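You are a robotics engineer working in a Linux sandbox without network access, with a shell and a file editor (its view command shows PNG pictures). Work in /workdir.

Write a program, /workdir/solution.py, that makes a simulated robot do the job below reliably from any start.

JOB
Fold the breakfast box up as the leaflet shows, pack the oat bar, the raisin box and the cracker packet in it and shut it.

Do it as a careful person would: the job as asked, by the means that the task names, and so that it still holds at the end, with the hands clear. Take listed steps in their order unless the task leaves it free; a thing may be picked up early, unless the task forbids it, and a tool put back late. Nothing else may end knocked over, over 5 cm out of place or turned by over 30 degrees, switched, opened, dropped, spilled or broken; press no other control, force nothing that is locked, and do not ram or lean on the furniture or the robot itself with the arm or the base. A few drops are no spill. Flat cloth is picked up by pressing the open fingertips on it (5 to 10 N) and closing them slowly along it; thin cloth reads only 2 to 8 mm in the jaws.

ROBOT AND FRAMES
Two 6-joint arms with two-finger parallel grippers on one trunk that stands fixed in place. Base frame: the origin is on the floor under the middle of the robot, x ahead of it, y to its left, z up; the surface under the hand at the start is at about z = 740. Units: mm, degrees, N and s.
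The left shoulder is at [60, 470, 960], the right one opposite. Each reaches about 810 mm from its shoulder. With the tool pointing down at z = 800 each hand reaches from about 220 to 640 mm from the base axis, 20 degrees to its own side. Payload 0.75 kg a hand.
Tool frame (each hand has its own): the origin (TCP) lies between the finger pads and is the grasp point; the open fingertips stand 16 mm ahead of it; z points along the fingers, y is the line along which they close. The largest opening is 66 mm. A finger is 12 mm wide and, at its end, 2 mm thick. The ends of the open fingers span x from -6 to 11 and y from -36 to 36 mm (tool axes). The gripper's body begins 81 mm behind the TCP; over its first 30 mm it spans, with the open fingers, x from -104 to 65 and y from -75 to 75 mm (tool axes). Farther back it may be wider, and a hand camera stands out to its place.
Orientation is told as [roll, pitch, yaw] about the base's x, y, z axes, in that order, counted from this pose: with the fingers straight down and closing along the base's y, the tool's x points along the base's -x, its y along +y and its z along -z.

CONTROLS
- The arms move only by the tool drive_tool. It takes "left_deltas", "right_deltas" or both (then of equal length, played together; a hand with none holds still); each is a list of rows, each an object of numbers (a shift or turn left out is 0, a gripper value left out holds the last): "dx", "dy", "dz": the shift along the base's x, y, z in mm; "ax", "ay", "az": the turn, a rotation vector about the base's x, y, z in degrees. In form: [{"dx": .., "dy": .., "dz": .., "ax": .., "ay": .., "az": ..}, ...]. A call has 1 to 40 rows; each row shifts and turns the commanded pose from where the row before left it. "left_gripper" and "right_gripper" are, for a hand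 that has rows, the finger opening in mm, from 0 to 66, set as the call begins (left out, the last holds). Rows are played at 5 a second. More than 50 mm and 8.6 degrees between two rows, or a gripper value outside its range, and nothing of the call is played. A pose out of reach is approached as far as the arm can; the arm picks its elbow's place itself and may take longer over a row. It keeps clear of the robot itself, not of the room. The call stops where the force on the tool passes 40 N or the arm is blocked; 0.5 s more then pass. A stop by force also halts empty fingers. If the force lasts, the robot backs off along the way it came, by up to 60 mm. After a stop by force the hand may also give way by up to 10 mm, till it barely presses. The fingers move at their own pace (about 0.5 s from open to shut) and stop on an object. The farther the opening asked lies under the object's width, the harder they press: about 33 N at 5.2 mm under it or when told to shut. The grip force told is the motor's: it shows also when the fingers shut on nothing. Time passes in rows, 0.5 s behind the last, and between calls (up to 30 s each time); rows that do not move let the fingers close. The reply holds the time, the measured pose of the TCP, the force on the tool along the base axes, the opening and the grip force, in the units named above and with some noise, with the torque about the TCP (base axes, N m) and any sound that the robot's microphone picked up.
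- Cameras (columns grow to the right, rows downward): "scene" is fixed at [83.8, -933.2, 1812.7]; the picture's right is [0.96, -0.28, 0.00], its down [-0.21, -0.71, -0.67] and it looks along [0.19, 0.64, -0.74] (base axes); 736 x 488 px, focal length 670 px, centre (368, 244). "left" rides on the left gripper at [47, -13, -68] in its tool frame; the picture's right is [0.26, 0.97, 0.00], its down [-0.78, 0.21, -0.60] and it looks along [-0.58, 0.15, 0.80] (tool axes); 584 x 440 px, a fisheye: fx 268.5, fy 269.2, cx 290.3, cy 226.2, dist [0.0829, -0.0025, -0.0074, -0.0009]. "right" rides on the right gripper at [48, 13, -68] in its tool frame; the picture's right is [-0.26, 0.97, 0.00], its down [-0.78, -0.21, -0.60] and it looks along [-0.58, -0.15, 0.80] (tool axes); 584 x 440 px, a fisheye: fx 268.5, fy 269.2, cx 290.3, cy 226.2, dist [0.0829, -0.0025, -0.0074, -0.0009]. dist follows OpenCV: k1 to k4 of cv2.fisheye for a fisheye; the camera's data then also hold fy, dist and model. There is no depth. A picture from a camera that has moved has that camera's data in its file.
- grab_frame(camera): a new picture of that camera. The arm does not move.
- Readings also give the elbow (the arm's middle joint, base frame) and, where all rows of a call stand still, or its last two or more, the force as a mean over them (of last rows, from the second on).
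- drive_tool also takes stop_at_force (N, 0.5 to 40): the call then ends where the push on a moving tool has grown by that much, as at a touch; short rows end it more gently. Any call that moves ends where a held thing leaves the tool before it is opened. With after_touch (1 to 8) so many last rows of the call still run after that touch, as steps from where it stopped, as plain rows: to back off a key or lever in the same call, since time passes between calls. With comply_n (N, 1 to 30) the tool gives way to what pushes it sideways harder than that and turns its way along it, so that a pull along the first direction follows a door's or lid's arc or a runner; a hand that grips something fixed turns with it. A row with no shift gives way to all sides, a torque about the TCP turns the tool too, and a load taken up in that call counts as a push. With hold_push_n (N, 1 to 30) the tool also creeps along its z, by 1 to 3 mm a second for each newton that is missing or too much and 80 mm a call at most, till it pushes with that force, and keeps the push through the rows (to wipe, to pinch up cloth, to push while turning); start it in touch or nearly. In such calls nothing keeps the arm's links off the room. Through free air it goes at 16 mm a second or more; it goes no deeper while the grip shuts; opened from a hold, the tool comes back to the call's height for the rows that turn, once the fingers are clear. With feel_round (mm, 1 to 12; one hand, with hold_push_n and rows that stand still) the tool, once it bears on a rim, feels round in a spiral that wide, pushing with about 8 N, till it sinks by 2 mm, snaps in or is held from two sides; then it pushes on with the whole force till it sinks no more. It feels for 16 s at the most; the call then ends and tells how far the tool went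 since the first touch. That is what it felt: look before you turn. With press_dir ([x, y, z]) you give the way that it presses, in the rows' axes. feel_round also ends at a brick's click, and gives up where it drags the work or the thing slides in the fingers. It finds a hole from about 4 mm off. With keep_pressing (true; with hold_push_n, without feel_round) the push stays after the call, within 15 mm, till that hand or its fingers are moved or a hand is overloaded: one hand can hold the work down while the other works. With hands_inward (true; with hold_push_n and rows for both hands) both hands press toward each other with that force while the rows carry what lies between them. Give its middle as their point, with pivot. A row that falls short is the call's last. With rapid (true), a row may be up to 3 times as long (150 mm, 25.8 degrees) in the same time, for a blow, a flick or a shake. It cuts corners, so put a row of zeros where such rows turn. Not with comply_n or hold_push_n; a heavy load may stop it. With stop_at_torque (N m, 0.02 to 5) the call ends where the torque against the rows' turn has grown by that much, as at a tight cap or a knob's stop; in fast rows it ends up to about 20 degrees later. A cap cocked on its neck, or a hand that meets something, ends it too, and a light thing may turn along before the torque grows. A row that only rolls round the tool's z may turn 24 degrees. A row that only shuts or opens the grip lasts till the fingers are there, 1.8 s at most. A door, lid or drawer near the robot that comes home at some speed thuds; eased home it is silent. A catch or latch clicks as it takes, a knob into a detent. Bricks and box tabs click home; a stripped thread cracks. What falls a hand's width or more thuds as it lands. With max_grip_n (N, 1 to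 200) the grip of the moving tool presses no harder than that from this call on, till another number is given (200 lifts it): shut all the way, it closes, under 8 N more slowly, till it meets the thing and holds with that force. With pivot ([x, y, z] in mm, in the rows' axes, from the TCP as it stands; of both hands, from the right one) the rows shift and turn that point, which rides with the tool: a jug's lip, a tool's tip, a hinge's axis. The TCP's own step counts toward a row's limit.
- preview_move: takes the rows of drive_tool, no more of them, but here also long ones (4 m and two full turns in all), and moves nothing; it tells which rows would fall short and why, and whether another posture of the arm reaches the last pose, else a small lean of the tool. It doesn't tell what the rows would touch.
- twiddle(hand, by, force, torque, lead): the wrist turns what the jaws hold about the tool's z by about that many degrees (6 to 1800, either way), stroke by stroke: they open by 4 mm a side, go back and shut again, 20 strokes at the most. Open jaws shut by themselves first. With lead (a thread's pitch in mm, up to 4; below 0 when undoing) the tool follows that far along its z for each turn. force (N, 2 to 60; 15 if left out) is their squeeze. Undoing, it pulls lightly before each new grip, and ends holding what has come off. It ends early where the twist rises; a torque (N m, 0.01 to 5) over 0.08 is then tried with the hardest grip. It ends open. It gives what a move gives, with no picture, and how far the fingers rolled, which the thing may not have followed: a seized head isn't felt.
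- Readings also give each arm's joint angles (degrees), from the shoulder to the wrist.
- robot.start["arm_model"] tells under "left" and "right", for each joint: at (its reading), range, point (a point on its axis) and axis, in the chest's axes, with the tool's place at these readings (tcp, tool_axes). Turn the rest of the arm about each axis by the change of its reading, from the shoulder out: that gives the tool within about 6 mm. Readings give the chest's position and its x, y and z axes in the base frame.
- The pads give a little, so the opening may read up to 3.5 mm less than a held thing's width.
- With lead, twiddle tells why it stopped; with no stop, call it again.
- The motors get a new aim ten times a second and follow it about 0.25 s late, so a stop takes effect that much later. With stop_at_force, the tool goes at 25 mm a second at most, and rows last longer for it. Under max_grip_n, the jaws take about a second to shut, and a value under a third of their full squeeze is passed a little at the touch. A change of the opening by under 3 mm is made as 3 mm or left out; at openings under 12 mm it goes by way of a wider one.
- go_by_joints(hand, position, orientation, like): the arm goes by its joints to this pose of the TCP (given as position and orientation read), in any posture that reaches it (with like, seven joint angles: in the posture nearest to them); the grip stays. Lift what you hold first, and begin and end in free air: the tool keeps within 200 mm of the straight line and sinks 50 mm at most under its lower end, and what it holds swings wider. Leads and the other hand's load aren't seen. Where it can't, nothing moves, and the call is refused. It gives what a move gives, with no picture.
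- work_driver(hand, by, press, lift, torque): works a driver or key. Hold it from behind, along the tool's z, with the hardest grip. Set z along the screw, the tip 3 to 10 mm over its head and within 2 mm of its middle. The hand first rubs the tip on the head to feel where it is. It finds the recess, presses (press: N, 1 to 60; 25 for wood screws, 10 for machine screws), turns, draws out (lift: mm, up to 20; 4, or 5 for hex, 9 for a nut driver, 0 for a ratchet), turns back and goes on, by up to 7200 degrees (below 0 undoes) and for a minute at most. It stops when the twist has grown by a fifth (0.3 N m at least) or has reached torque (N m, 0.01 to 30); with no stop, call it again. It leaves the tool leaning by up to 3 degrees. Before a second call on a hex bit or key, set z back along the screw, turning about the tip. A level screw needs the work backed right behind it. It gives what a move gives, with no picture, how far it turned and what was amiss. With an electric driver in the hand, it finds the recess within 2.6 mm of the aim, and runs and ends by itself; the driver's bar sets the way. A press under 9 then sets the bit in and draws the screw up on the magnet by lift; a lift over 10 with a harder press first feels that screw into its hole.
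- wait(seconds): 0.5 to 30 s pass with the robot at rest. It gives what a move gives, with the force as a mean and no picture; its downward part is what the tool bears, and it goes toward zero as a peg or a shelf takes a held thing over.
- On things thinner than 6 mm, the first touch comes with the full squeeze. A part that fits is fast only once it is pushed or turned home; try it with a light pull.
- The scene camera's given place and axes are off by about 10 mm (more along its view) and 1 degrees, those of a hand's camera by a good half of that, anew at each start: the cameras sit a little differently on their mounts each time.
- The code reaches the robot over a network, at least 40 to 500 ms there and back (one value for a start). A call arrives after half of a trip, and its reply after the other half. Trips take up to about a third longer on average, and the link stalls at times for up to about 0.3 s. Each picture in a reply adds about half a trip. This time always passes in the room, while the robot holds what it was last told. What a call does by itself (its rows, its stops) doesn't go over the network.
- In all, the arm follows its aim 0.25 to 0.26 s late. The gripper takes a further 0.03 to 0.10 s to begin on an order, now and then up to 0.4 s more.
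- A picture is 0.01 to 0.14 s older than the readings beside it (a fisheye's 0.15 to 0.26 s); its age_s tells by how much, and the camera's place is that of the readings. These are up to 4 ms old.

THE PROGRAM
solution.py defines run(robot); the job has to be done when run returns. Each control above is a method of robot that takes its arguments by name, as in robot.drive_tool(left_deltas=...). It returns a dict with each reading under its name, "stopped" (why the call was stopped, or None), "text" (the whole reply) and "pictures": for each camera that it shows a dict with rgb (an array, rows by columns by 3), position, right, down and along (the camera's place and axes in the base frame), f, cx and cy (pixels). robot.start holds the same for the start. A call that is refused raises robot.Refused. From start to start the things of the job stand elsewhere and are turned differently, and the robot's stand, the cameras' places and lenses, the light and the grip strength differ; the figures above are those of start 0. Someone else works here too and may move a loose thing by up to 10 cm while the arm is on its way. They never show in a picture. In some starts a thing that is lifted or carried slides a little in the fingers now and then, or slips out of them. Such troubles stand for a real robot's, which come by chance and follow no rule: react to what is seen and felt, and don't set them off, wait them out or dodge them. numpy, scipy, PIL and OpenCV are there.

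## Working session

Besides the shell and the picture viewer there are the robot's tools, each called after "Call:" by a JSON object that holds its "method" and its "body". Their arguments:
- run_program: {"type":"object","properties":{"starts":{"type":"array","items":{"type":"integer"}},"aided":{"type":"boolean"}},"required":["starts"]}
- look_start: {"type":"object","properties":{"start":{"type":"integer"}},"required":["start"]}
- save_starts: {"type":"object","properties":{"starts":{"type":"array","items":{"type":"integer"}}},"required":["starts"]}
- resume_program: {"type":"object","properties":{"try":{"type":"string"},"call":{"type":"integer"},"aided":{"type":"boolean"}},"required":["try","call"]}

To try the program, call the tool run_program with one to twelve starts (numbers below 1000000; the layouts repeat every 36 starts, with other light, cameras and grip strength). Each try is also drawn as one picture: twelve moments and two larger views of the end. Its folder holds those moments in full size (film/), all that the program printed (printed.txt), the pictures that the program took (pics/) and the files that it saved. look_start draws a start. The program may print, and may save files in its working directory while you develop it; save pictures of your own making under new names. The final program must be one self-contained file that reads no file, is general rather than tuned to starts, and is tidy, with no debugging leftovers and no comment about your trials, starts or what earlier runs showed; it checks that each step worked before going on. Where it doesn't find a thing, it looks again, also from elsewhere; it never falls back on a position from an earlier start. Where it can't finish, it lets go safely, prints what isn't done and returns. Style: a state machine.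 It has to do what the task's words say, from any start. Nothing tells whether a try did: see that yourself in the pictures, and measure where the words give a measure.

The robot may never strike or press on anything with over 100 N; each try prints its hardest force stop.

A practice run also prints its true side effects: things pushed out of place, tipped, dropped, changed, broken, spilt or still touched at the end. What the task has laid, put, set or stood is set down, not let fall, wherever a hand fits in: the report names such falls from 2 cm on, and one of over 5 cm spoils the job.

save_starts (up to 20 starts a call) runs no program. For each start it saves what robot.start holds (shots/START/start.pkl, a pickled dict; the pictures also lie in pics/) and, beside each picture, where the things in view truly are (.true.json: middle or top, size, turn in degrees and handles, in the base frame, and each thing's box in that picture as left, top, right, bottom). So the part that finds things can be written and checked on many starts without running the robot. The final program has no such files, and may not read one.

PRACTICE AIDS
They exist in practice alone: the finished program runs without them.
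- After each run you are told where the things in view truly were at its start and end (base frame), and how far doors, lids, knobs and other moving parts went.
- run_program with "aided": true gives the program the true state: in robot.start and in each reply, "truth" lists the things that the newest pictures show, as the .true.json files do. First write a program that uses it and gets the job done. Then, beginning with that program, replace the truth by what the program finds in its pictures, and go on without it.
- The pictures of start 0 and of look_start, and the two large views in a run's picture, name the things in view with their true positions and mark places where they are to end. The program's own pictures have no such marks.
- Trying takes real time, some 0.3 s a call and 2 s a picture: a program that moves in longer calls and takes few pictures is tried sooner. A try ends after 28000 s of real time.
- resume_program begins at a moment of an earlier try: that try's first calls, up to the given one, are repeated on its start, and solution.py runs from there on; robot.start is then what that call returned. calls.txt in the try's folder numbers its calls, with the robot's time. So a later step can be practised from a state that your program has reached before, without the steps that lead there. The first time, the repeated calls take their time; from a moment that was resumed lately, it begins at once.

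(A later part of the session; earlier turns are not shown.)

```bash
cd /workdir; sed -n 420,905p dev/parts/6_job.py
```

```text
    def in_the_way(self, name, room, place=None):
        areas = room + [np.vstack([self.box_footprint(), self.box_footprint(SIDE_PLACE["near"])])]
        return any(overlap(self.footprint(name, 0, place), area) for area in areas)

    def crowded(self, name, outline):
        """Whether an outline on the table meets another packet or a wall of the tray."""
        things = [self.footprint(other, 0) for other in self.packets if other != name]
        if self.angle("front") > 60:
            things += [rectangle(self.in_tray(wall), 197, 12) for wall in TRAY_WALLS]
        return any(overlap(outline, thing) for thing in things)

    def in_tray(self, place):
        """A place in the box frame as a place on the table."""
        return np.r_[apply(self.world.box(), (*place[:2], 0))[:2], place[2] + self.world.place()[2]]

    def berth(self, name):
        return self.in_tray(PACKETS[name].berth)

    def is_packed(self, name):
        """Whether the packet lies in the tray and leaves room for those that come after it."""
        if name not in self.packets:
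            return False
        corners = np.column_stack([self.footprint(name, 0), np.full(4, TABLE)])
        later = list(PACKETS)[list(PACKETS).index(name) + 1:]
        return np.abs(apply(inverse(self.world.box()), corners)[:, :2]).max() < 83 and \
            not any(overlap(corners[:, :2], self.footprint(other, 7, self.berth(other))) for other in later)

    def shift_a_packet(self, room):
        """Move one packet out of the room that the box needs; False if none is left in it."""
        for name in PACKETS:
            if name not in self.packets or self.state == "move_tray":
                self.seek_packet(name)
        blocking = sorted((name for name in PACKETS if self.in_the_way(name, room)),
                          key=lambda name: reach_to(self.packets[name]))
        for name in blocking:
            if self.free_spot(name, room):
                self.attempt("moving the " + name, 8)
                self.seek_packet(name)
                spot = self.free_spot(name, room)
                if spot and self.in_the_way(name, room):
                    self.move_packet(name, on_table(*spot))
                return True
        if blocking:
            raise GiveUp(f"no free place for the {blocking[0]}")
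        return False

    def free_spot(self, name, room):
        """A place on the table, out of the way, where the packet is easy to grasp again; None if there is none."""
        spots = [(x, y, yaw) for x in range(600, 340, -10) for y in range(350, 180, -10) for yaw in (0, 90)]
        for areas, margin in ((LID_ROOM, 24), (LID_ROOM, 14), (room, 14)):
            for spot in sorted(spots, key=lambda spot: spot[0] - 2 * spot[1]):
                outline = self.footprint(name, 0, spot)
                if outline[:, 0].min() > 315 and outline[:, 1].max() < 372 and reach_to(spot) < 570 \
                        and not self.crowded(name, self.footprint(name, margin, spot)) \
                        and not self.in_the_way(name, areas, spot):
                    return spot
        return None

    def plan_grasp(self, name, destination):
        """The left hand's poses for taking the packet and for setting it down, and its opening; None if there are none."""
        openings = [opening for opening in PACKETS[name].width + np.array([22, 12])
                    if not self.crowded(name, rectangle(self.packets[name], 20, min(opening, OPEN) + 12))]
        if not openings:
            return None
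        plans = []
        for lean in (0, 10, -10, 20, -20):
            for closing in (Y, -Y):
                grasp = frame((0, 0, 0), (sin(lean), 0, -cos(lean)), closing) @ pose(position=10 * Z)
                grasp = raised(seated(raised(grasp, TABLE), 0, 4), -TABLE)
                for turn in (0, 180):
                    take, leave = on_table(*self.packets[name]) @ grasp, destination @ pose(rot(Z, turn)) @ grasp
                    margin = self.margin("left", [take, raised(take, 110), leave, raised(leave, 110)])
                    if margin > 5:
                        swing = abs(self.joints("left", take) - self.joints("left", leave))[5]
                        plans.append((abs(lean) / 4 + swing / 60 - min(margin, 15), take, leave))
        refused = []
        for _, take, leave in sorted(plans, key=lambda plan: plan[0]):
            if not any(np.allclose(take, other) for other in refused):
                if self.can_reach("left", take, 110):
                    return take, leave, openings[0]
                refused.append(take)
        return None

    def nudge_packet(self, name):
        """Draw a packet that cannot be grasped where it lies toward the middle of the left hand's reach."""
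        start = self.packets[name]
        ends = [start + (far * cos(way), far * sin(way), 0) for far in (25, 45, 70, 100, 130) for way in range(0, 360, 15)]

        def cost(end):
            swept = np.vstack([self.footprint(name, -3, start), self.footprint(name, 3, end)])
            blocked = 2 * self.crowded(name, swept) + self.crowded(name, rectangle(end, 20, PACKETS[name].width + 36)) \
                + (overlap(self.footprint(name, 0, end), self.box_footprint()) and self.state != "pack")
            too_far = max(0, reach_to(end) - 550)
            return 500 * blocked + 3 * too_far + 3 * max(0, 295 - end[0]) + 3 * max(0, end[1] - max(340, start[1])) \
                + np.linalg.norm(end - start)

        end = min(ends, key=cost)

        def tool_at(place, height):
            return {"left": self.pressing_pose("left", place, PACKETS[name].height + height, 14, [start, end])}

        self.travel(tool_at(start, 30), self.headroom(), grip={"left": 14})
        self.drag(tool_at, start, end, 7)
        self.packets[name] = end

    def hover(self, name, destination):
        """Bring the open hand over a packet and look at it again; returns the plan for moving it, if there is one."""
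        for _ in range(3):
            start, plan = self.packets[name], self.plan_grasp(name, destination)
            if plan is None:
                return None
            take, leave, opening = plan
            self.travel({"left": raised(take, 60)}, self.headroom(), grip={"left": opening})
            del self.packets[name]
            if name not in self.note_packets(self.picture("left")):
                break
            shift = np.r_[self.packets[name][:2] - start[:2], wrap(self.packets[name][2] - start[2], 180)]
            if np.linalg.norm(shift[:2]) < 15 and abs(shift[2]) < 12:
                return on_table(*start + shift) @ inverse(on_table(*start)) @ take, leave
        raise Setback(f"the {name} has been moved")

    def move_packet(self, name, destination):
        packet, plan = PACKETS[name], self.hover(name, destination)
        if plan is None:
            return self.nudge_packet(name)
        take, leave = plan
        self.glide({"left": raised(take, 26)}, step=20)
        self.go({"left": take}, step=7, rest=1)
        self.jaws("left", 0, force=10)
        if abs(self.arms["left"].width - packet.width + 1) > 5:
            raise Setback(f"the {name} is not in the fingers")
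        try:
            self.set_down(name, leave)
        except Setback:
            self.goal["left"] = self.at("left")
            self.set_down(name, take)
            raise
        self.packets[name] = np.r_[destination[:2, 3], bearing(destination[:2, 0])]
        self.seek_packet(name)

    def set_down(self, name, tool):
        """Carry the packet in the left hand to this pose and let go of it there, unless it has slipped out."""
        width, height = PACKETS[name].width, 70 if self.state == "pack" else 32
        self.fallen.add(name)
        self.travel({"left": raised(tool, height - 12)}, height)
        if self.arms["left"].width > width - 8:
            self.glide({"left": raised(tool, 14)}, step=25)
            self.go({"left": tool}, step=6, rest=1)
        if self.arms["left"].width > width - 8:
            self.fallen.discard(name)
        self.jaws("left", width + 10)
        self.go({"left": raised(tool, 70)}, step=25)

    # -------------------------------------------------------------- folding

    def holding_pose(self, hand, spot, height, lean, width, closing):
        return seated(self.world.box() @ slanted((*spot, 0), SIDE[hand] * lean, closing), width, height)

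    def hold_down(self, hand, spot, lean, width, closing):
        """Press the box's floor on the table with both fingertips."""
        def tool(height):
            return {hand: self.holding_pose(hand, spot, height, lean, width, closing)}

        self.travel(tool(70), self.headroom(), grip={hand: width})
        self.glance(hand)
        self.glide(tool(12), step=20)
        self.go(tool(CARD), push={hand: -13 * Z}, step=6)

    def let_up(self, hand):
        self.go({hand: raised(self.goal[hand], 80)}, push={hand: NO_PUSH}, step=25)

    def flap_frame(self, hand, name, station, lean):
        """The frame on a flap's crease, the hand's closing sense in it and its lean along the crease."""
        edge = self.world.box() @ crease_frame(name, station)
        sense = -np.sign(edge[0, 0]) if hand == "right" else 1.0
        aside = Y * np.tan(np.radians(lean)) * np.sign(edge[:3, 1] @ (edge[:3, 3] - shoulder(hand)))
        return edge, sense, aside

    def nip(self, hand, name, station, length, inside=8, roll=36, lean=0):
        """Start a flat flap: one fingertip stands behind its crease, the other takes its edge up as the hand rolls."""
        edge, sense, aside = self.flap_frame(hand, name, station, lean)
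        width = min(OPEN, length + inside + 7)
        level = -np.degrees(2.6 / width)

        def tool(height, angle, opening):
            return edge @ frame((-inside, 0, height + 5 * sin(lean)), aside + (sin(angle), 0, -cos(angle)),
                                sense * np.array([cos(angle), 0, sin(angle)]), -sense * opening / 2)

        self.travel({hand: tool(28, level, width)}, self.headroom(), grip={hand: width})
        self.glance(hand)
        self.glide({hand: tool(10, level, width)}, step=8)
        self.go({hand: tool(CARD, level, width)}, push={hand: -8 * Z}, step=5)
        self.go({hand: [tool(CARD, level, width - 2), tool(CARD, level, width - 5)]},
                push={hand: -15 * Z}, grip={hand: width - 4})
        self.press(hand, 20)
        self.jaws(hand, length - 8, force=18)
        width = self.arms[hand].width
        self.go({hand: tool(CARD, roll, width - 2)}, turn=7.5)
        self.go({hand: [tool(12, roll, width), tool(45, roll - 10, width)]},
                grip={hand: self.arms[hand].width + 3}, push={hand: NO_PUSH}, step=25)

    def swing(self, hand, tool, normal, stages):
        """Push a flap round its crease in stages, each time as hard as it takes."""
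        force = 7.0
        for low, high in zip(stages, stages[1:]):
            self.go({hand: [tool(angle) for angle in np.linspace(low, high, int((high - low) / 10) + 2)[1:]]},
                    push={hand: force * normal(high)}, step=10)
            self.insist(hand)
            force = np.clip(self.arms[hand].push @ normal(high), 4, 16)

    def sweep(self, name, station, length, top, lean):
        """Fold a started flap far over with the outer finger of the right hand, so that it springs back upright."""
        edge, sense, aside = self.flap_frame("right", name, station, lean)

        def finger(out, height):
            return edge @ frame((out, 0, height + 1), aside + (-sin(5), 0, -cos(5)), sense * X, sense * 30)

        def tool(angle):
            if angle <= 90:
                return finger((length - 2) * cos(angle) + 1.5 * sin(angle), max(1, (length - 6) * sin(angle) - 6))
            return finger((length - 9) * cos(angle) + 1.5 * sin(angle), 1.5 + (length - 9) * sin(angle) - 1.5 * cos(angle))

        def normal(angle):
            return edge[:3, :3] @ ((-sin(angle), 0, cos(angle)) if angle > 90 else -X)

        start = self.angle(name)
        self.travel({"right": finger(length + 10, length + 15)}, 70, grip={"right": 60})
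        self.glide({"right": finger(length + 8, 12)}, step=15)
        self.go({"right": finger(length + 5, 0)}, step=6)
        if start < 20:
            self.go({"right": finger((length - 2) * cos(start), 0)}, push={"right": 9 * normal(start)}, step=4, rest=1)
        self.swing("right", tool, normal, [start] + [a for a in (35, 65, 95, 120, 140, 158) if start < a < top - 5] + [top])
        back = [tool(angle) for angle in np.linspace(top, 90, 5)] + [finger(10, length - 8), finger(25, length + 25)]
        self.go({"right": back}, push={"right": NO_PUSH}, step=20)

    def fold_side(self, end):
        name, station = end + " side", {"near": -37, "far": -78}[end]
        if self.angle(name) < (20 if self.attempts.pop("sweeping the " + name, 0) else 8):
            self.expect({name: (12, 0, 36)})
            return self.nip("right", name, station, WALL)
        self.attempts["sweeping the " + name] += 1
        self.expect({name: (87, 0, 105), end + " front ear": (-38, -60, 30), end + " back ear": (-38, -60, 30)})
        self.hold_down("left", *{"near": ((36, -3), 34), "far": ((-40, -43), 30)}[end], 40, X)
        self.sweep(name, station, WALL, 172, 13)
        self.let_up("left")

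    def fold_ear(self, hand, end, name):
        """Turn an ear in with a finger and pinch it toward its side wall, so that it springs back square."""
        box, s, holder = self.world.box(), -SIDE[hand], OTHER[hand]

        def tool(out, along, opening, height=22):
            return box @ slanted((ENDS[end] * (out + opening / 2), s * along, height), -22 * s, -X * s)

        def arc(angle, opening, height=22):
            out = 96.5 - 36 * sin(angle) + 12 * max(0, cos(angle)) + 6 * (angle < -60)
            return tool(out, 98.2 + 36 * cos(angle) + 6 * sin(max(angle, 0)), opening, height)

        self.expect({name: (87, -45, 120)})
        self.take_wall(holder, wall_grip(holder, end, 14))
        self.go({holder: self.goal[holder]}, push={holder: -10 * Z})
        self.travel({hand: arc(-65, 0, 75)}, 75, grip={hand: 0})
        self.glide({hand: arc(-65, 0)}, step=25)
        self.go({hand: [arc(angle, 0) for angle in np.linspace(-50, 0, 4)] + [arc(40, 54)]}, step=15)
        self.jaws(hand, 54)
        self.go({hand: [arc(angle, 54) for angle in np.linspace(55, 135, 7)]}, step=15)
        self.go({hand: tool(84, 60, 14)}, grip={hand: 14}, rest=3, step=15)
        self.go({hand: [tool(36, 60, OPEN)] * 3 + [tool(36, 70, OPEN, 75)]}, grip={hand: OPEN}, step=15)
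        self.leave_wall(holder)

    def at_front(self, along, height, lean, finger=0.0):
        """The left hand's pose on the box's middle line, closing across the front wall and leaning toward the back."""
        return self.world.box() @ slanted((0, along, height), -lean, Y, finger)

    def in_box(self, along, up):
        """A force that lies in the box's middle plane."""
        return self.world.box()[:3, :3] @ (0, along, up)

    def break_wall_top(self):
        """Raise the front wall, pinch it at its upper crease and bend the wall's top over."""
        def wedge(along, height, lean=40):
            return self.at_front(along, height, lean, 20)

        def pinch(angle, lean):
            return self.at_front(101.6 + 48.1 * cos(angle) - sin(lean), 1.5 + 48.1 * sin(angle) - cos(lean), lean)

        self.expect({"front": (29, 0, 60), "top": (42, 0, 81)})
        self.hold_down("right", (0, -45), 20, 50, X)
        self.travel({"left": wedge(212, 40)}, self.headroom(), grip={"left": 40})
        self.glide({"left": wedge(210, 12)}, step=15)
        self.go({"left": wedge(204, 1.5)}, step=6)
        self.go({"left": [wedge(196, 2), wedge(186, 6), wedge(170, 12), wedge(153, 19)]},
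                push={"left": self.in_box(-4, 1)}, step=8)
        self.go({"left": [wedge(101.6 + 50 * cos(angle), 1.5 + 50 * sin(angle), lean)
                          for angle, lean in ((30, 38), (45, 32), (60, 22), (78, 10))]},
                push={"left": self.in_box(-3, 0)}, step=10)
        self.go({"left": pinch(80, 10)}, grip={"left": 12}, push={"left": NO_PUSH}, rest=2)
        self.jaws("left", 0)
        self.go({"left": [pinch(70, 8), pinch(55, 2)]}, push={"left": self.in_box(2, -5)}, step=10)
        self.go({"left": [pinch(40, -8), pinch(25, -17), pinch(10, -25)]}, step=10)
        self.go({"left": [pinch(25, -15), pinch(38, -15)]}, push={"left": NO_PUSH}, step=10)
        self.go({"left": pinch(38, -15)}, grip={"left": 39}, rest=2)
        self.go({"left": [self.at_front(128, 85, -15), self.at_front(128, 110, 0)]})
        self.let_up("right")

    def lock_front(self, half_done):
        """Roll the inner wall over the ears, pinch the double wall and press its tabs into their slots."""
        def rear_finger(along, height, lean, opening=39):
            return self.at_front(along, height, lean, -opening / 2)

        heights = (54, 54, 54, 54) if half_done else (64, 68, 67, 61)
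        self.expect({"front": (90, 21, 99), "top": (82, 22, 100), "inner": (98, 2, 110)})
        self.hold_down("right", (0, -45), 22, 50, X)
        self.travel({"left": rear_finger(160, 105, 15)}, self.headroom(), grip={"left": 39})
        self.glide({"left": rear_finger(160, 60, 38)})
        self.go({"left": [rear_finger(along, height, 38) for along, height in zip((140, 118, 95, 75), heights)]},
                push={"left": self.in_box(-3, -2)}, step=12)
        self.go({"left": [rear_finger(66, 47, 22), rear_finger(66, 30, 5)]}, push={"left": -6 * Z}, step=6)
        self.go({"left": rear_finger(70.5, 19, -12)}, push={"left": self.in_box(1, -5)}, step=6)
        self.go({"left": self.at_front(102, 16, -15)}, grip={"left": 0}, push={"left": -2 * Z}, rest=4, step=14)
        for bite in range(4):
            if bite:
                self.go({"left": rear_finger(82, 12, -10, 28)}, grip={"left": 28}, push={"left": -2 * Z}, rest=3)
                self.go({"left": self.at_front(101, 13, -10)}, grip={"left": 0}, push={"left": NO_PUSH}, rest=3)
            self.go({"left": rear_finger(93, 14, 0, 9)}, push={"left": -(2 if bite else 8) * Z}, rest=1)
            self.go({"left": rear_finger(93, 13, -14, 13)}, push={"left": -12 * Z}, rest=2)
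            if self.clicks >= 2:
                break
        self.go({"left": self.at_front(98, 15, 0)}, grip={"left": 30}, push={"left": NO_PUSH}, rest=2)
        self.go({"left": [self.at_front(98, 22, 0), self.at_front(98, 90, 0)]}, grip={"left": 60})
        self.let_up("right")

    def rod(self, point, lean=45):
        """The right hand's pose with its shut fingers on a point, coming from behind the box."""
        return self.world.box() @ slanted(point, lean, -X)

    def on_lid(self, back, lid, out, off=4.0, lean=52):
        """The right hand's pose on the lid's outer face, so far out from its crease."""
        panel = panel_poses({"back": back, "lid": lid})[NAMES.index("lid")]
        return self.rod(apply(panel, (0, -149.7 - out, CARD / 2 - off)), lean)

    def break_back_wall(self):
        """Hold the back wall down and tilt the tray up from it; the lid then stands off the table."""
        def tilted(angle):
            return self.world.box() @ turn_about(BACK_CREASE, X, angle) @ wall_grip()

        self.expect({"back": (14, 0, 39), "lid": (0, -21, 21)})
        self.take_wall("left", wall_grip())
        self.travel({"right": self.rod((0, -122, 40), 40)}, 110, grip={"right": 0})
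        self.glide({"right": self.rod((0, -122, 17), 40)}, step=15)
        self.go({"right": self.rod((0, -122, 6), 40)}, push={"right": -14 * Z}, step=6)
        self.go({"left": [tilted(angle) for angle in np.r_[np.linspace(4, 55, 15), np.linspace(55, 20, 6)]]})
        self.go({"right": self.rod((0, -160, 90), 40)}, push={"right": NO_PUSH})
        self.go({"left": [tilted(angle) for angle in np.linspace(15, 0, 4)]})
        self.leave_wall("left")

    def raise_back_wall(self):
        def tool(angle, out=218):
            return self.on_lid(angle, 0, out, lean=np.interp(angle, (40, 90), (50, 40)))

        start = self.angle("back") + self.angle("lid")
        self.expect({"back": (23, 0, 60), "lid": (0, -21, 21)})
        self.hold_down("left", (0, 0), 20, 40, -X)
        self.travel({"right": tool(max(start - 6, 2), 262)}, self.headroom(), grip={"right": 0})
        self.glide({"right": tool(max(start - 5, 2), 222)}, step=15)
        self.go({"right": [tool(angle) for angle in np.linspace(start, 90, 16)]})
        self.go({"right": [tool(angle) for angle in np.linspace(90, 30, 10)] + [tool(20), tool(16, 272)]})
        self.let_up("left")

    def pin_pose(self, spot, angle, off=0.0):
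        """The left hand's pose on the lid, which it has brought down to this angle."""
        out = -101.6 - spot[1]
        return self.holding_pose("left", (spot[0], -101.6 - out * cos(angle)), CARD + out * sin(angle) + off, 31, 40, X)

    def lower_lid(self, spot, angle):
        start = self.angle("back") + self.angle("lid")
        self.travel({"left": self.pin_pose(spot, start, 30), "right": self.rod((0, -430, 180), 20)}, self.headroom(),
                    grip={"left": 40})
        self.glide({"left": [self.pin_pose(spot, a) for a in np.linspace(start, angle, 4)]}, step=20)

    def release_lid(self, spot):
        rise = [self.pin_pose(spot, angle) for angle in (8, 16, 24)] + [self.pin_pose(spot, 24, 70)]
        self.go({"left": rise}, push={"left": NO_PUSH}, step=20)

    def pin_lid(self, spot):
        self.go({"left": self.pin_pose(spot, 0)}, push={"left": -15 * Z}, step=6)

    def start_wing(self, end):
        """Tip the box till its lid lies flat, hold a wing down and roll the box up from it."""
        s, tip = ENDS[end], self.angle("back") + 2
        ahead, lean = {"near": ((0, 0.06, -1), 32), "far": ((-0.2, 0.35, -0.92), 45)}[end]
        grip = slanted((-96.5 * s, 0, 25), -lean, X)

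        def tool(height):
            return self.world.box() @ frame((103 * s, -280, height), ahead, -X)

        def held(pitch, roll):
            return self.world.box() @ turn_about((94 * s, 0, 0), Y * s, roll) @ turn_about(BACK_CREASE, X, pitch) @ grip

        self.expect({"back": (self.angle("back"), 0, 45), "lid": (0, -21, 21), end + " wing": (15, 0, 45)})
        self.take_wall("left", grip)
        self.go({"left": [held(pitch, 0) for pitch in np.linspace(0, tip, 7)]})
        self.travel({"right": tool(40)}, 110, grip={"right": 0})
        self.glide({"right": tool(16)}, step=15)
        self.go({"right": tool(5)}, push={"right": -19 * Z}, step=6)
        self.go({"left": [held(tip, roll) for roll in np.r_[np.linspace(3, 42, 12), np.linspace(42, 20, 5)]]})
        self.go({"right": [tool(40), tool(140)]}, push={"right": NO_PUSH}, step=30)
        self.go({"left": [held(tip * share, 20 * share) for share in np.linspace(0.85, 0, 7)]})
        self.leave_wall("left")

    def fold_wing(self, end):
        name, spot = end + " wing", {"near": (36, -221), "far": (-45, -228)}[end]
        self.expect({"back": (self.angle("back"), 0, 45), "lid": (0, -21, 21), name: (92, 0, 120)})
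        self.lower_lid(spot, 4)
        self.pin_lid(spot)
        self.travel({"right": self.rod((0, -400, 130), 12)}, 110, grip={"right": OPEN})
        for crease in ("back", "lid"):
            self.world.set_crease(crease, 0, 0.05)
        self.world.loosen(4, 1.5)
        if not self.world.observe([self.picture("right")], panels=("lid", "tuck", "near wing", "far wing")):
            raise Setback("the lid is not made out")
        self.sweep(name, -262, LID_FLAP, 172, 15)
        self.travel({"right": self.rod((0, -430, 130), 12)}, 110)
        self.release_lid(spot)

    def fold_tuck(self):
        """Bring the fingertips under the lid's flap before the lid is quite down, and push the flap up."""
        def tool(angle):
            return self.rod((0, -343.2 - 29 * cos(angle) - 4 * sin(angle), max(1.5 + 29 * sin(angle) - 3 * cos(angle), 5)))

        spot = (0, -215)
        self.expect({"back": (self.angle("back"), 0, 45), "lid": (0, -21, 21), "tuck": (62, 0, 99)})
        self.lower_lid(spot, 10)
        self.travel({"right": self.rod((0, -425, 25))}, 100, grip={"right": 0})
        self.glide({"right": [self.rod((0, -400, 8)), self.rod((0, -372, 7))]}, step=12)
        self.pin_lid(spot)
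        self.swing("right", tool, lambda angle: self.in_box(sin(angle), cos(angle)), (20, 60, 95, 120))
        self.go({"right": [tool(angle) for angle in (100, 80, 60)] + [self.rod((0, -450, 60))]},
                push={"right": NO_PUSH}, step=20)
        self.release_lid(spot)

    def claw(self, lid, flap, out=29):
        """The left hand's pose with one fingertip on the lid and one on its flap, which points the given way."""
        crease = np.array([-102 + 193.5 * sin(lid), 49.6 + 193.5 * cos(lid)])
        offset = out * np.array([sin(flap), cos(flap)]) + 1.5 * np.array([-cos(flap), sin(flap)])
        depth = 1.5 - offset @ (-cos(lid), sin(lid))
        return self.at_front(*crease + offset, np.degrees(np.arcsin(depth / 50)) - (90 - lid), 25)

    def shut_lid(self):
        """The right hand brings the lid over; the left one bends the flap in behind the front wall and presses."""
        back, lid = self.angle("back"), self.angle("lid")
        self.expect({"back": (88, 10, 97), "lid": (92, -10, 98), "tuck": (86, 50, 110)})
        stop = self.at_front(107, 30, 40)
        self.travel({"left": self.at_front(130, 55, 40)}, self.headroom(), grip={"left": 0})
        self.glance("left")
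        self.glide({"left": stop}, step=15)
        if back + lid < 60:
            self.travel({"right": self.on_lid(back - 8, lid, 250)}, self.headroom(), grip={"right": 0})
            self.glide({"right": self.on_lid(back - 5, lid, 178)}, step=15)
            self.go({"right": [self.on_lid(angle, 0, 178) for angle in np.linspace(back + lid, 80, 10)]})
            self.go({"right": self.on_lid(82, 0, 100)}, step=25)
            back, lid = 90, 0
        else:
            self.travel({"right": self.on_lid(back, lid, 100, 40)}, self.headroom(), grip={"right": 0})
        for shares in ((0, 0.17, 0.33), (0.5, 0.66), (0.8, 0.92, 1)):
            stages = [(back + (90 - back) * min(1, 2 * share), lid + (73 - lid) * share) for share in shares]
            self.go({"right": [self.on_lid(*stage, 100, lean=54) for stage in stages]},
                    push={"right": self.in_box(3 * cos(stages[-1][1]), -3 * sin(stages[-1][1]))}, step=12)
        self.glide({"left": [self.at_front(140, 45, 30), self.at_front(150, 135, 10)]})
        self.glide({"left": [raised(self.claw(75, 112), height) for height in (35, 15)]}, grip={"left": 50})
        self.go({"left": self.claw(75, 112)}, step=8)
        self.glide({"right": [self.on_lid(90, 73, 90, 22, 54), self.rod((0, -130, 70), 50), self.rod((0, -125, 32))]},
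                   push={"right": NO_PUSH}, step=25)
        self.go({"right": self.rod((0, -106, 32))}, push={"right": self.in_box(3, 0)}, step=8)
        self.go({"left": [self.claw(75, flap) for flap in (130, 150, 165, 178)]}, push={"left": self.in_box(-5, 0)}, step=8)
        self.go({"left": self.claw(80, 178, 26)}, push={"left": self.in_box(-4, -3)}, step=8)
        self.go({"left": [self.at_front(55, 76, 5, -25), self.at_front(68, 70, 0, -25)]}, push={"left": -2 * Z}, step=8)
        self.go({"left": self.at_front(68, 50, 0, -25)}, push={"left": -12 * Z}, step=6)
        self.go({"left": self.at_front(68, 110, 0, -25), "right": self.rod((0, -140, 50))},
                push=dict.fromkeys(HANDS, NO_PUSH), step=15)
        for crease in ("back", "lid"):
            self.world.set_crease(crease, 70, 3.0)


def run(robot):
    Job(robot).run()
```

```bash
cd /workdir; cat dev/parts/5_rig.py; cat dev/parts/4_est.py
```

```text
# ---------------------------------------------------------------- moving the arms

ROW_KEYS = ("dx", "dy", "dz", "ax", "ay", "az")
NO_PUSH = np.zeros(3)
FULL_GRIP = 200


def told_pose(reply, hand):
    rotation = Rotation.from_euler("xyz", reply[hand + "_orientation"], degrees=True).as_matrix()
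    return pose(rotation @ TOOL_DOWN, reply[hand + "_position"])


def row(step):
    return dict(zip(ROW_KEYS, map(float, step)))


class Arm:
    """Keeps one arm's command, and learns how far sag and friction leave the arm behind it."""

    def __init__(self, hand, reply):
        self.hand = hand
        self.read(reply)
        self.command, self.aim = told_pose(reply, hand), self.q
        self.slip, self.push = np.zeros(6), NO_PUSH
        # The lag has a fixed part, the sag of shoulder and elbow, and the friction of each joint.
        self.lag = np.r_[np.zeros(6), -0.8, -0.5, 0.08, 0.8, 0.55, 0.2, 0.25, 0.2]
        self.cov = np.diag(np.square([3, 3, 4, 0.7, 0.7, 0.7, 0.4, 0.4, 0.05, 0.25, 0.2, 0.08, 0.08, 0.08]))
        terms = self.terms(self.q)
        self.lag[:6] = -np.linalg.solve(terms[:, :6], terms @ self.lag)

    def read(self, reply):
        told = np.delete(reply[self.hand + "_joint angles"], 2)
        q = joints_for(self.hand, told_pose(reply, self.hand), told)
        self.q = q if q is not None and abs(q - told).max() < 0.6 else told
        self.width = reply[self.hand + "_width"]
        self.force = np.array(reply[self.hand + "_wrist_force"])

    def jacobian(self, q):
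        points, axes, tool = arm_frames(self.hand, q)
        return np.hstack([np.radians(np.cross(axes, tool[:3, 3] - points)), axes]).T, tool

    def terms(self, q):
        jacobian, tool = self.jacobian(q)
        fixed = np.eye(6)
        fixed[3:, 3:] = tool[:3, :3]
        return np.hstack([fixed, (jacobian * weight_torques(self.hand, q))[:, 1:3], jacobian * self.slip])

    def command_for(self, q, push):
        """The command under which the arm comes to these joint readings and pushes with this force."""
        self.slip, self.aim = np.clip(self.slip + (q - self.aim) / 0.2, -1, 1), q
        jacobian, tool = self.jacobian(q)
        lead = self.terms(q) @ self.lag + jacobian @ (jacobian[:3].T @ push / STIFFNESS)
        return pose(expm(lead[3:]) @ tool[:3, :3], tool[:3, 3] + lead[:3])

    def learn(self):
        """Correct the lag by where the arm has come to rest in free air."""
        terms, (jacobian, tool) = self.terms(self.q), self.jacobian(self.q)
        miss = gap(tool, self.command) - terms @ self.lag
        if np.linalg.norm(miss[:3]) > 7:
            self.cov[:6, :6] += np.diag(miss ** 2)
        play = np.diag(np.square(0.06 + 0.35 * self.lag[8:] * (2 - abs(self.slip))))
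        noise = jacobian @ play @ jacobian.T + np.diag([0.3] * 3 + [0.01] * 3)
        gain = self.cov @ terms.T @ np.linalg.inv(terms @ self.cov @ terms.T + noise)
        self.lag = self.lag + gain @ miss
        self.cov = self.cov - gain @ terms @ self.cov + np.diag([0.05] * 3 + [0.002] * 3 + [0] * 8)

    def restart(self):
        """Take up the command anew, after the robot has set it to where the arm is."""
        self.aim, self.slip = self.q, np.zeros(6)
        self.command = self.command_for(self.q, -self.force)
        self.cov[:6, :6] += np.diag([9] * 3 + [0.3] * 3)


class Rig:
    """Moves the hands to true poses; most arguments are dicts by hand."""

    def __init__(self, robot):
        self.robot, self.reply, self.world = robot, robot.start, World()
        self.arms = {hand: Arm(hand, robot.start) for hand in HANDS}
        self.goal = {hand: self.at(hand) for hand in HANDS}
        self.clicks, self.table_seen = 0, np.zeros(len(NEAR_STRIP))

    def at(self, hand):
        return self.world.tool(hand, self.arms[hand].q)

    def table_edge(self):
        """The x of the table's near edge; 0 if it is not seen within the near strip."""
        return NEAR_STRIP[self.table_seen < 0].max(initial=0)

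    def picture(self, hand):
        arm = self.arms[hand]
        picture = Picture(self.robot.grab_frame(camera=hand)["pictures"][hand], hand, arm.q, arm.width)
        if self.table_edge():
            picture.discount_floor(self.world.camera(picture), self.table_edge() + 5)
        return picture

    def joints(self, hand, tool):
        """Joint readings for a pose, in the usual posture; None out of reach."""
        q = self.world.readings_for(hand, tool, USUAL_JOINTS)
        if q is not None and q[4] < 0:
            q = q * (1, 1, 1, 1, -1, 1) + (0, 0, 0, 180, 0, 180)
        return None if q is None else np.r_[q[:3], wrap(q[3:])]

    def margin(self, hand, tools):
        """How far these poses keep the joints from their ends, and the wrist from being straight."""
        postures = [self.joints(hand, tool) for tool in tools]
        return min(-99.0 if q is None else min(joint_margin(q), q[4]) for q in postures)

    def can_reach(self, hand, tool, height):
        """Whether the robot itself finds the hand's way to this pose, and a little beyond it, in reach."""
        beyond = pose(position=(-10, 0, -6)) @ tool
        if self.margin(hand, [beyond, raised(tool, height)]) < 0:
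            return False
        way = self.route(hand, raised(tool, 50), height)[::4] + [beyond]
        poses = [told_pose(self.reply, hand)] + [forward(hand, self.joints(hand, step)) for step in way]
        rows = [row(gap(a, b)) for a, b in zip(poses, poses[1:])]
        return "fall short" not in self.robot.preview_move(**{hand + "_deltas": rows})["text"]

    def drive(self, rows, **options):
        """One call of the robot; returns why it ended early, if it did."""
        self.reply = self.robot.drive_tool(**{hand + "_deltas": rows[hand] for hand in rows}, **options)
        self.clicks += self.reply["text"].count("click")
        stopped, short = self.reply["stopped"], re.search(r"out of reach.*?: row (\d+)", self.reply["text"])
        cut_off = short and int(short[1]) < max(map(len, rows.values())) - 1
        for hand, arm in self.arms.items():
            arm.read(self.reply)
            if stopped or cut_off and hand in rows:
                arm.restart()
        return stopped or ("a pose is out of reach" if cut_off else None)

    def rows_for(self, paths, rest, push):
        """Rows that lead the hands along their paths together, while their pushes change to the given ones."""
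        count, joints = max(map(len, paths.values())), {}
        for hand, path in paths.items():
            joints[hand] = [self.arms[hand].aim]
            for tool in path + path[-1:] * (count + rest - len(path)):
                joints[hand].append(self.world.readings_for(hand, tool, joints[hand][-1]))
                if joint_margin(joints[hand][-1]) < 0:
                    raise Setback(f"the {hand} hand cannot reach its goal")
        rows = {hand: [] for hand in paths}
        for k in range(1, count + rest + 1):
            steps = {}
            for hand in paths:
                arm = self.arms[hand]
                force = arm.push + (push.get(hand, arm.push) - arm.push) * min(1, k / count)
                command = arm.command_for(joints[hand][k], force)
                steps[hand], arm.command = gap(arm.command, command), command
            parts = 1 + int(max(max(np.linalg.norm(step[:3]) / 49.5, np.linalg.norm(step[3:]) / 8.5)
                                for step in steps.values()))
            for hand in paths:
                rows[hand] += [row(steps[hand] / parts)] * parts
        for hand in paths:
            self.arms[hand].push = push.get(hand, self.arms[hand].push)
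        return rows

    def play(self, paths, grip, rest, push):
        rows = self.rows_for(paths, rest, push)
        openings = {hand + "_gripper": float(np.clip(width, 0, OPEN)) for hand, width in grip.items()}
        if grip:
            openings["max_grip_n"] = FULL_GRIP
        for first in range(0, max(map(len, rows.values())), 40):
            stopped = self.drive({hand: rows[hand][first:first + 40] for hand in rows}, **openings)
            if stopped:
                return stopped
        return None

    def go(self, goals, grip=None, push=None, rest=0, step=40.0, turn=7.0):
        """Move straight through a pose or a list of poses. Card that slips from the jaws does not end the move."""
        paths = {}
        for hand, tools in goals.items():
            tools = [self.goal[hand]] + (tools if isinstance(tools, list) else [tools])
            paths[hand] = [tool for a, b in zip(tools, tools[1:]) for tool in between(a, b, step, turn)]
        for _ in range(3):
            stopped = self.play(paths, grip or {}, rest, push or {})
            if not stopped:
                self.goal.update({hand: path[-1] for hand, path in paths.items()})
                return
            if "left the tool" not in stopped:
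                break
            for hand in HANDS:
                path = paths.get(hand, [self.goal[hand]])
                paths[hand] = path[np.argmin([np.linalg.norm(gap(self.at(hand), tool)) for tool in path]):]
        raise Setback(stopped)

    def glide(self, goals, **options):
        """Move through free air, and see to it that the hands arrive."""
        self.go(goals, rest=1, **options)
        for allowed in (40, 25, 16):
            misses = {hand: np.linalg.norm(gap(self.at(hand), self.goal[hand])[:3]) for hand in goals}
            for hand, miss in misses.items():
                if miss > allowed:
                    self.arms[hand].restart()
                    raise Setback(f"the {hand} hand fell short")
                self.arms[hand].learn()
            if max(misses.values()) < 6:
                return
            self.go({hand: self.goal[hand] for hand in goals}, rest=1)

    def route(self, hand, tool, height):
        """Poses that lead up to a height, across by way of the joints, and down to the goal."""
        up, over = (raised(end, max(0, TABLE + height - apply(end, TIP)[2])) for end in (self.goal[hand], tool))
        first, last = self.joints(hand, up), self.joints(hand, over)
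        if first is None or last is None:
            raise Setback(f"the {hand} hand cannot reach its goal")
        count = int(max(abs(last - first).max() / 6, np.linalg.norm(gap(up, over)[:3]) / 40)) + 1
        across = []
        for share in np.arange(1, count) / count:
            tool_here = self.world.tool(hand, first + (last - first) * share)
            level = (1 - share) * apply(up, TIP)[2] + share * apply(over, TIP)[2]
            across.append(raised(tool_here, level - apply(tool_here, TIP)[2]))
        return [up] + across + [over, tool]

    def travel(self, goals, height, **options):
        self.glide({hand: self.route(hand, tool, height) for hand, tool in goals.items()},
                   push=dict.fromkeys(goals, NO_PUSH), step=45, turn=8, **options)

    def jaws(self, hand, width, force=FULL_GRIP):
        """Set the opening, and wait till the fingers are there or press with the force."""
        stopped = self.drive({hand: [{"dx": 0.0}]}, max_grip_n=force, **{hand + "_gripper": float(width)})
        if stopped and "left the tool" not in stopped:
            raise Setback(stopped)

    def press(self, hand, force):
        """Trim the downward push till the hand feels this force."""
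        arm = self.arms[hand]
        for _ in range(2):
            if abs(force - arm.force[2]) > 3.5:
                self.go({hand: self.goal[hand]}, push={hand: arm.push - Z * np.clip(force - arm.force[2], -8, 12)})

    def insist(self, hand, most=22):
        """Raise the push till the hand is at its goal."""
        arm = self.arms[hand]
        for _ in range(2):
            miss = gap(self.at(hand), self.goal[hand])[:3]
            if np.linalg.norm(miss) > 3:
                jacobian = arm.jacobian(arm.q)[0][:3]
                force = arm.push + 0.8 * np.linalg.solve((jacobian / STIFFNESS) @ jacobian.T + 0.25 * np.eye(3), miss)
                self.go({hand: self.goal[hand]}, push={hand: force * min(1, most / np.linalg.norm(force))})

    def drag(self, tool_at, start, end, force):
        """Press on something flat and take it along; tool_at(place, height) gives the hands' poses."""
        first, last = tool_at(start, 0), tool_at(end, 0)
        way = np.subtract(end, start)
        self.glide(tool_at(start, 8), step=10)
        self.go(first, push=dict.fromkeys(first, -force * Z), step=4, rest=1)
        levels = {hand: gap(first[hand], self.at(hand))[2] for hand in first}
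        count = int(max(np.linalg.norm(way[:2]) / 8, abs(way[2]) / 1.5)) + 3
        stages = [tool_at(start + way * share, 0) for share in np.arange(1, count + 1) / count]
        push = {hand: force * (0.6 * unit(gap(first[hand], last[hand])[:3] + 1e-6) - Z) for hand in first}
        for part in (stages[:2], stages[2:]):
            self.go({hand: [raised(stage[hand], levels[hand]) for stage in part] for hand in first}, push=push)
        self.go(tool_at(end, 45), push=dict.fromkeys(first, NO_PUSH))


# ---------------------------------------------------------------- the estimate

SEEN_AGAINST_CARD = [name for name in CREASES if name.endswith((" ear", "tuck"))]


class World:
    """Gaussian estimate of the arms' errors, the box's place and its crease angles."""

    # For each arm: its base, its joints' zeros, their sag under gravity and its camera's mount.
    ARM_SPREAD = [4, 4, 4, 0.4, 0.4, 0.4] + [1.5, 1, 1, 4, 3, 3] + [0.4, 0.4] + [5, 5, 5, 0.7, 0.7, 0.7]
    PICTURE_SPREAD = [0.5, 0.5, 0.5, 0.12, 0.12, 0.12]
    ARM = {"left": slice(0, 20), "right": slice(20, 40)}
    BOX, ANGLES = slice(40, 43), slice(43, 43 + len(CREASES))

    def __init__(self):
        spread = self.ARM_SPREAD * 2 + [100, 100, 20] + [0.05] * len(CREASES)
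        self.x = np.zeros(len(spread))
        self.cov = np.diag(np.square(spread, dtype=float))

    def place(self):
        return self.x[self.BOX].copy()

    def box(self, x=None):
        return on_table(*(self.x if x is None else x)[self.BOX])

    def angles(self, x=None):
        return dict(zip(CREASES, (self.x if x is None else x)[self.ANGLES]))

    def index(self, crease):
        return self.ANGLES.start + CREASES.index(crease)

    def arm_error(self, hand, q, x):
        error = x[self.ARM[hand]]
        base = pose(position=shoulder(hand)) @ twist(error[:6]) @ pose(position=-shoulder(hand))
        return base, error[6:12] + np.r_[0, error[12:14], 0, 0, 0] * weight_torques(hand, q)

    def tool(self, hand, q, x=None):
        """True pose of the tool at these joint readings."""
        base, offsets = self.arm_error(hand, q, self.x if x is None else x)
        return base @ forward(hand, q + offsets)

    def readings_for(self, hand, tool, near):
        """Joint readings at which the tool truly has this pose; None out of reach."""
        base, offsets = self.arm_error(hand, near, self.x)
        q = joints_for(hand, inverse(base) @ tool, near + offsets)
        return None if q is None else q - self.arm_error(hand, q, self.x)[1]

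    def camera(self, picture, x=None):
        x = self.x if x is None else x
        return self.tool(picture.hand, picture.joints, x) @ MOUNT[picture.hand] @ twist(x[self.ARM[picture.hand]][14:])

    def loosen(self, shift, turn):
        self.cov[self.BOX, self.BOX] += np.diag(np.square([shift, shift, turn]))

    def loose_creases(self):
        return [name for name in CREASES if self.cov[self.index(name), self.index(name)] > 0.01]

    def set_crease(self, name, angle, spread):
        i = self.index(name)
        self.x[i] = angle
        self.cov[i, :] = self.cov[:, i] = 0
        self.cov[i, i] = spread ** 2

    def coverage(self, pictures):
        """A function that tells how well the box, at a place and with an outline, covers the card seen."""
        views = [(picture, inverse(self.camera(picture))) for picture in pictures]
        return lambda place, outline: sum(card_covered(picture, apply(to_camera @ on_table(*place), outline))
                                          for picture, to_camera in views)

    def search(self, pictures, middle, span):
        """The best place for the box within a span (x, y, yaw) round the middle."""
        coverage, outline = self.coverage(pictures), box_outline(self.angles())
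        grid = middle + span * np.mgrid[-1:1:5j, -1:1:7j, -1:1:5j].reshape(3, -1).T
        starts = sorted(grid, key=lambda place: -coverage(place, outline))[:4]
        fits = [climb(lambda place: coverage(place, outline), start, (24, 24, 6), 3) for start in starts]
        return max(fits, key=lambda fit: fit[1])[0]

    def sketch(self, pictures, doubts):
        """Rough place of the box; each crease in doubt (expected, least, most) is set to its best angle."""
        coverage, place, angles = self.coverage(pictures), self.place(), self.angles()
        angles.update({name: doubt[0] for name, doubt in doubts.items()})
        cameras = [self.camera(picture) for picture in pictures]

        def support(name, angle):
            tried, surprise = {**angles, name: angle}, abs(angle - doubts[name][0])
            value = coverage(place, box_outline(tried))
            if name not in SEEN_AGAINST_CARD:
                return value - 0.2 * surprise
            return value - surprise + 25 * sum(rim_shown(picture, inverse(on_table(*place)) @ camera, tried, name)
                                               for picture, camera in zip(pictures, cameras))

        for _ in range(2 if doubts else 1):
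            outline = box_outline(angles)
            place = climb(lambda at: coverage(at, outline) - 0.1 * np.abs(at - self.place()) @ (4, 4, 12),
                          place, (12, 12, 4), 3)[0]
            for name, (_, least, most) in doubts.items():
                tried = np.arange(least, most + 1.0, 3.0)
                for _ in range(2):
                    angles[name] = max(tried, key=lambda angle: support(name, angle))
                    tried = angles[name] + np.array([-1.5, -0.75, 0, 0.75, 1.5])
        for name in doubts:
            self.set_crease(name, angles[name], 1.0 if name in SEEN_AGAINST_CARD else 6.0)
        return place

    def edge_slopes(self, pictures, k, x, reach, panels):
        """Errors of the edges matched in picture k, and their slopes along the unknowns."""
        picture, own = pictures[k], slice(len(self.x) + 6 * k, len(self.x) + 6 * k + 6)

        def view(values):
            return inverse(self.box(values)) @ self.camera(picture, values) @ twist(values[own])

        camera, angles, small = view(x), self.angles(x), 0.01
        edges = find_edges(picture, camera, angles, reach, panels)
        errors = edge_errors(picture, camera, angles, edges)
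        by_camera = np.column_stack([edge_errors(picture, camera @ twist(small * axis), angles, edges) - errors
                                     for axis in np.eye(6)]) / small
        slopes = np.zeros((len(errors), len(x)))
        for i in np.r_[self.ARM[picture.hand], self.BOX, own]:
            change = inverse(camera) @ view(x + small * np.eye(len(x))[i])
            slopes[:, i] = by_camera @ np.r_[change[:3, 3], logm(change[:3, :3])] / small
        for name in self.loose_creases():
            turned = {**angles, name: angles[name] + small}
            slopes[:, self.index(name)] = (edge_errors(picture, camera, turned, edges) - errors) / small
        return errors, slopes

    def refine(self, pictures, place, panels=NAMES, reaches=(12, 8, 5, 3, 3)):
        """Fit the box's edges, beginning at a place. The fit is kept, and True returned, if enough edges agree."""
        count, wobble = len(self.x), np.tile(self.PICTURE_SPREAD, len(pictures))
        prior = np.diag(np.r_[np.zeros(count), wobble ** -2.0])
        prior[:count, :count] = np.linalg.inv(self.cov)
        mean = np.r_[self.x, 0 * wobble]
        x = mean.copy()
        x[self.BOX] = place
        for reach in reaches:
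            errors, slopes = map(np.concatenate, zip(*[self.edge_slopes(pictures, k, x, reach, panels)
                                                       for k in range(len(pictures))]))
            step, scale = np.zeros(len(x)), reach / 4
            for _ in range(6):
                weight = 1 / (1 + ((errors + slopes @ step) / scale) ** 2) / max(scale, 1.2) ** 2
                normal = slopes.T @ (slopes * weight[:, None]) + prior
                step = -np.linalg.solve(normal, slopes.T @ (weight * errors) + prior @ (x - mean))
            x = x + step
        agreeing = (np.abs(errors + slopes @ step) < 1.2).sum()
        self.fit = (agreeing, len(errors))
        if agreeing < max(20, 0.6 * len(errors)):
            return False
        self.x, self.cov = x[:count], np.linalg.inv(normal)[:count, :count]
        return True

    def observe(self, pictures, doubts=None, panels=NAMES):
        """Bring the estimate in line with new pictures; False if the box is not made out in them."""
        place = self.sketch(pictures, doubts or {})
        moved = np.abs(place - self.place()) / (1, 1, 0.25)
        if moved.max() > 12:
            self.loosen(moved.max(), moved.max() / 4)
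        return self.refine(pictures, place, panels)
```

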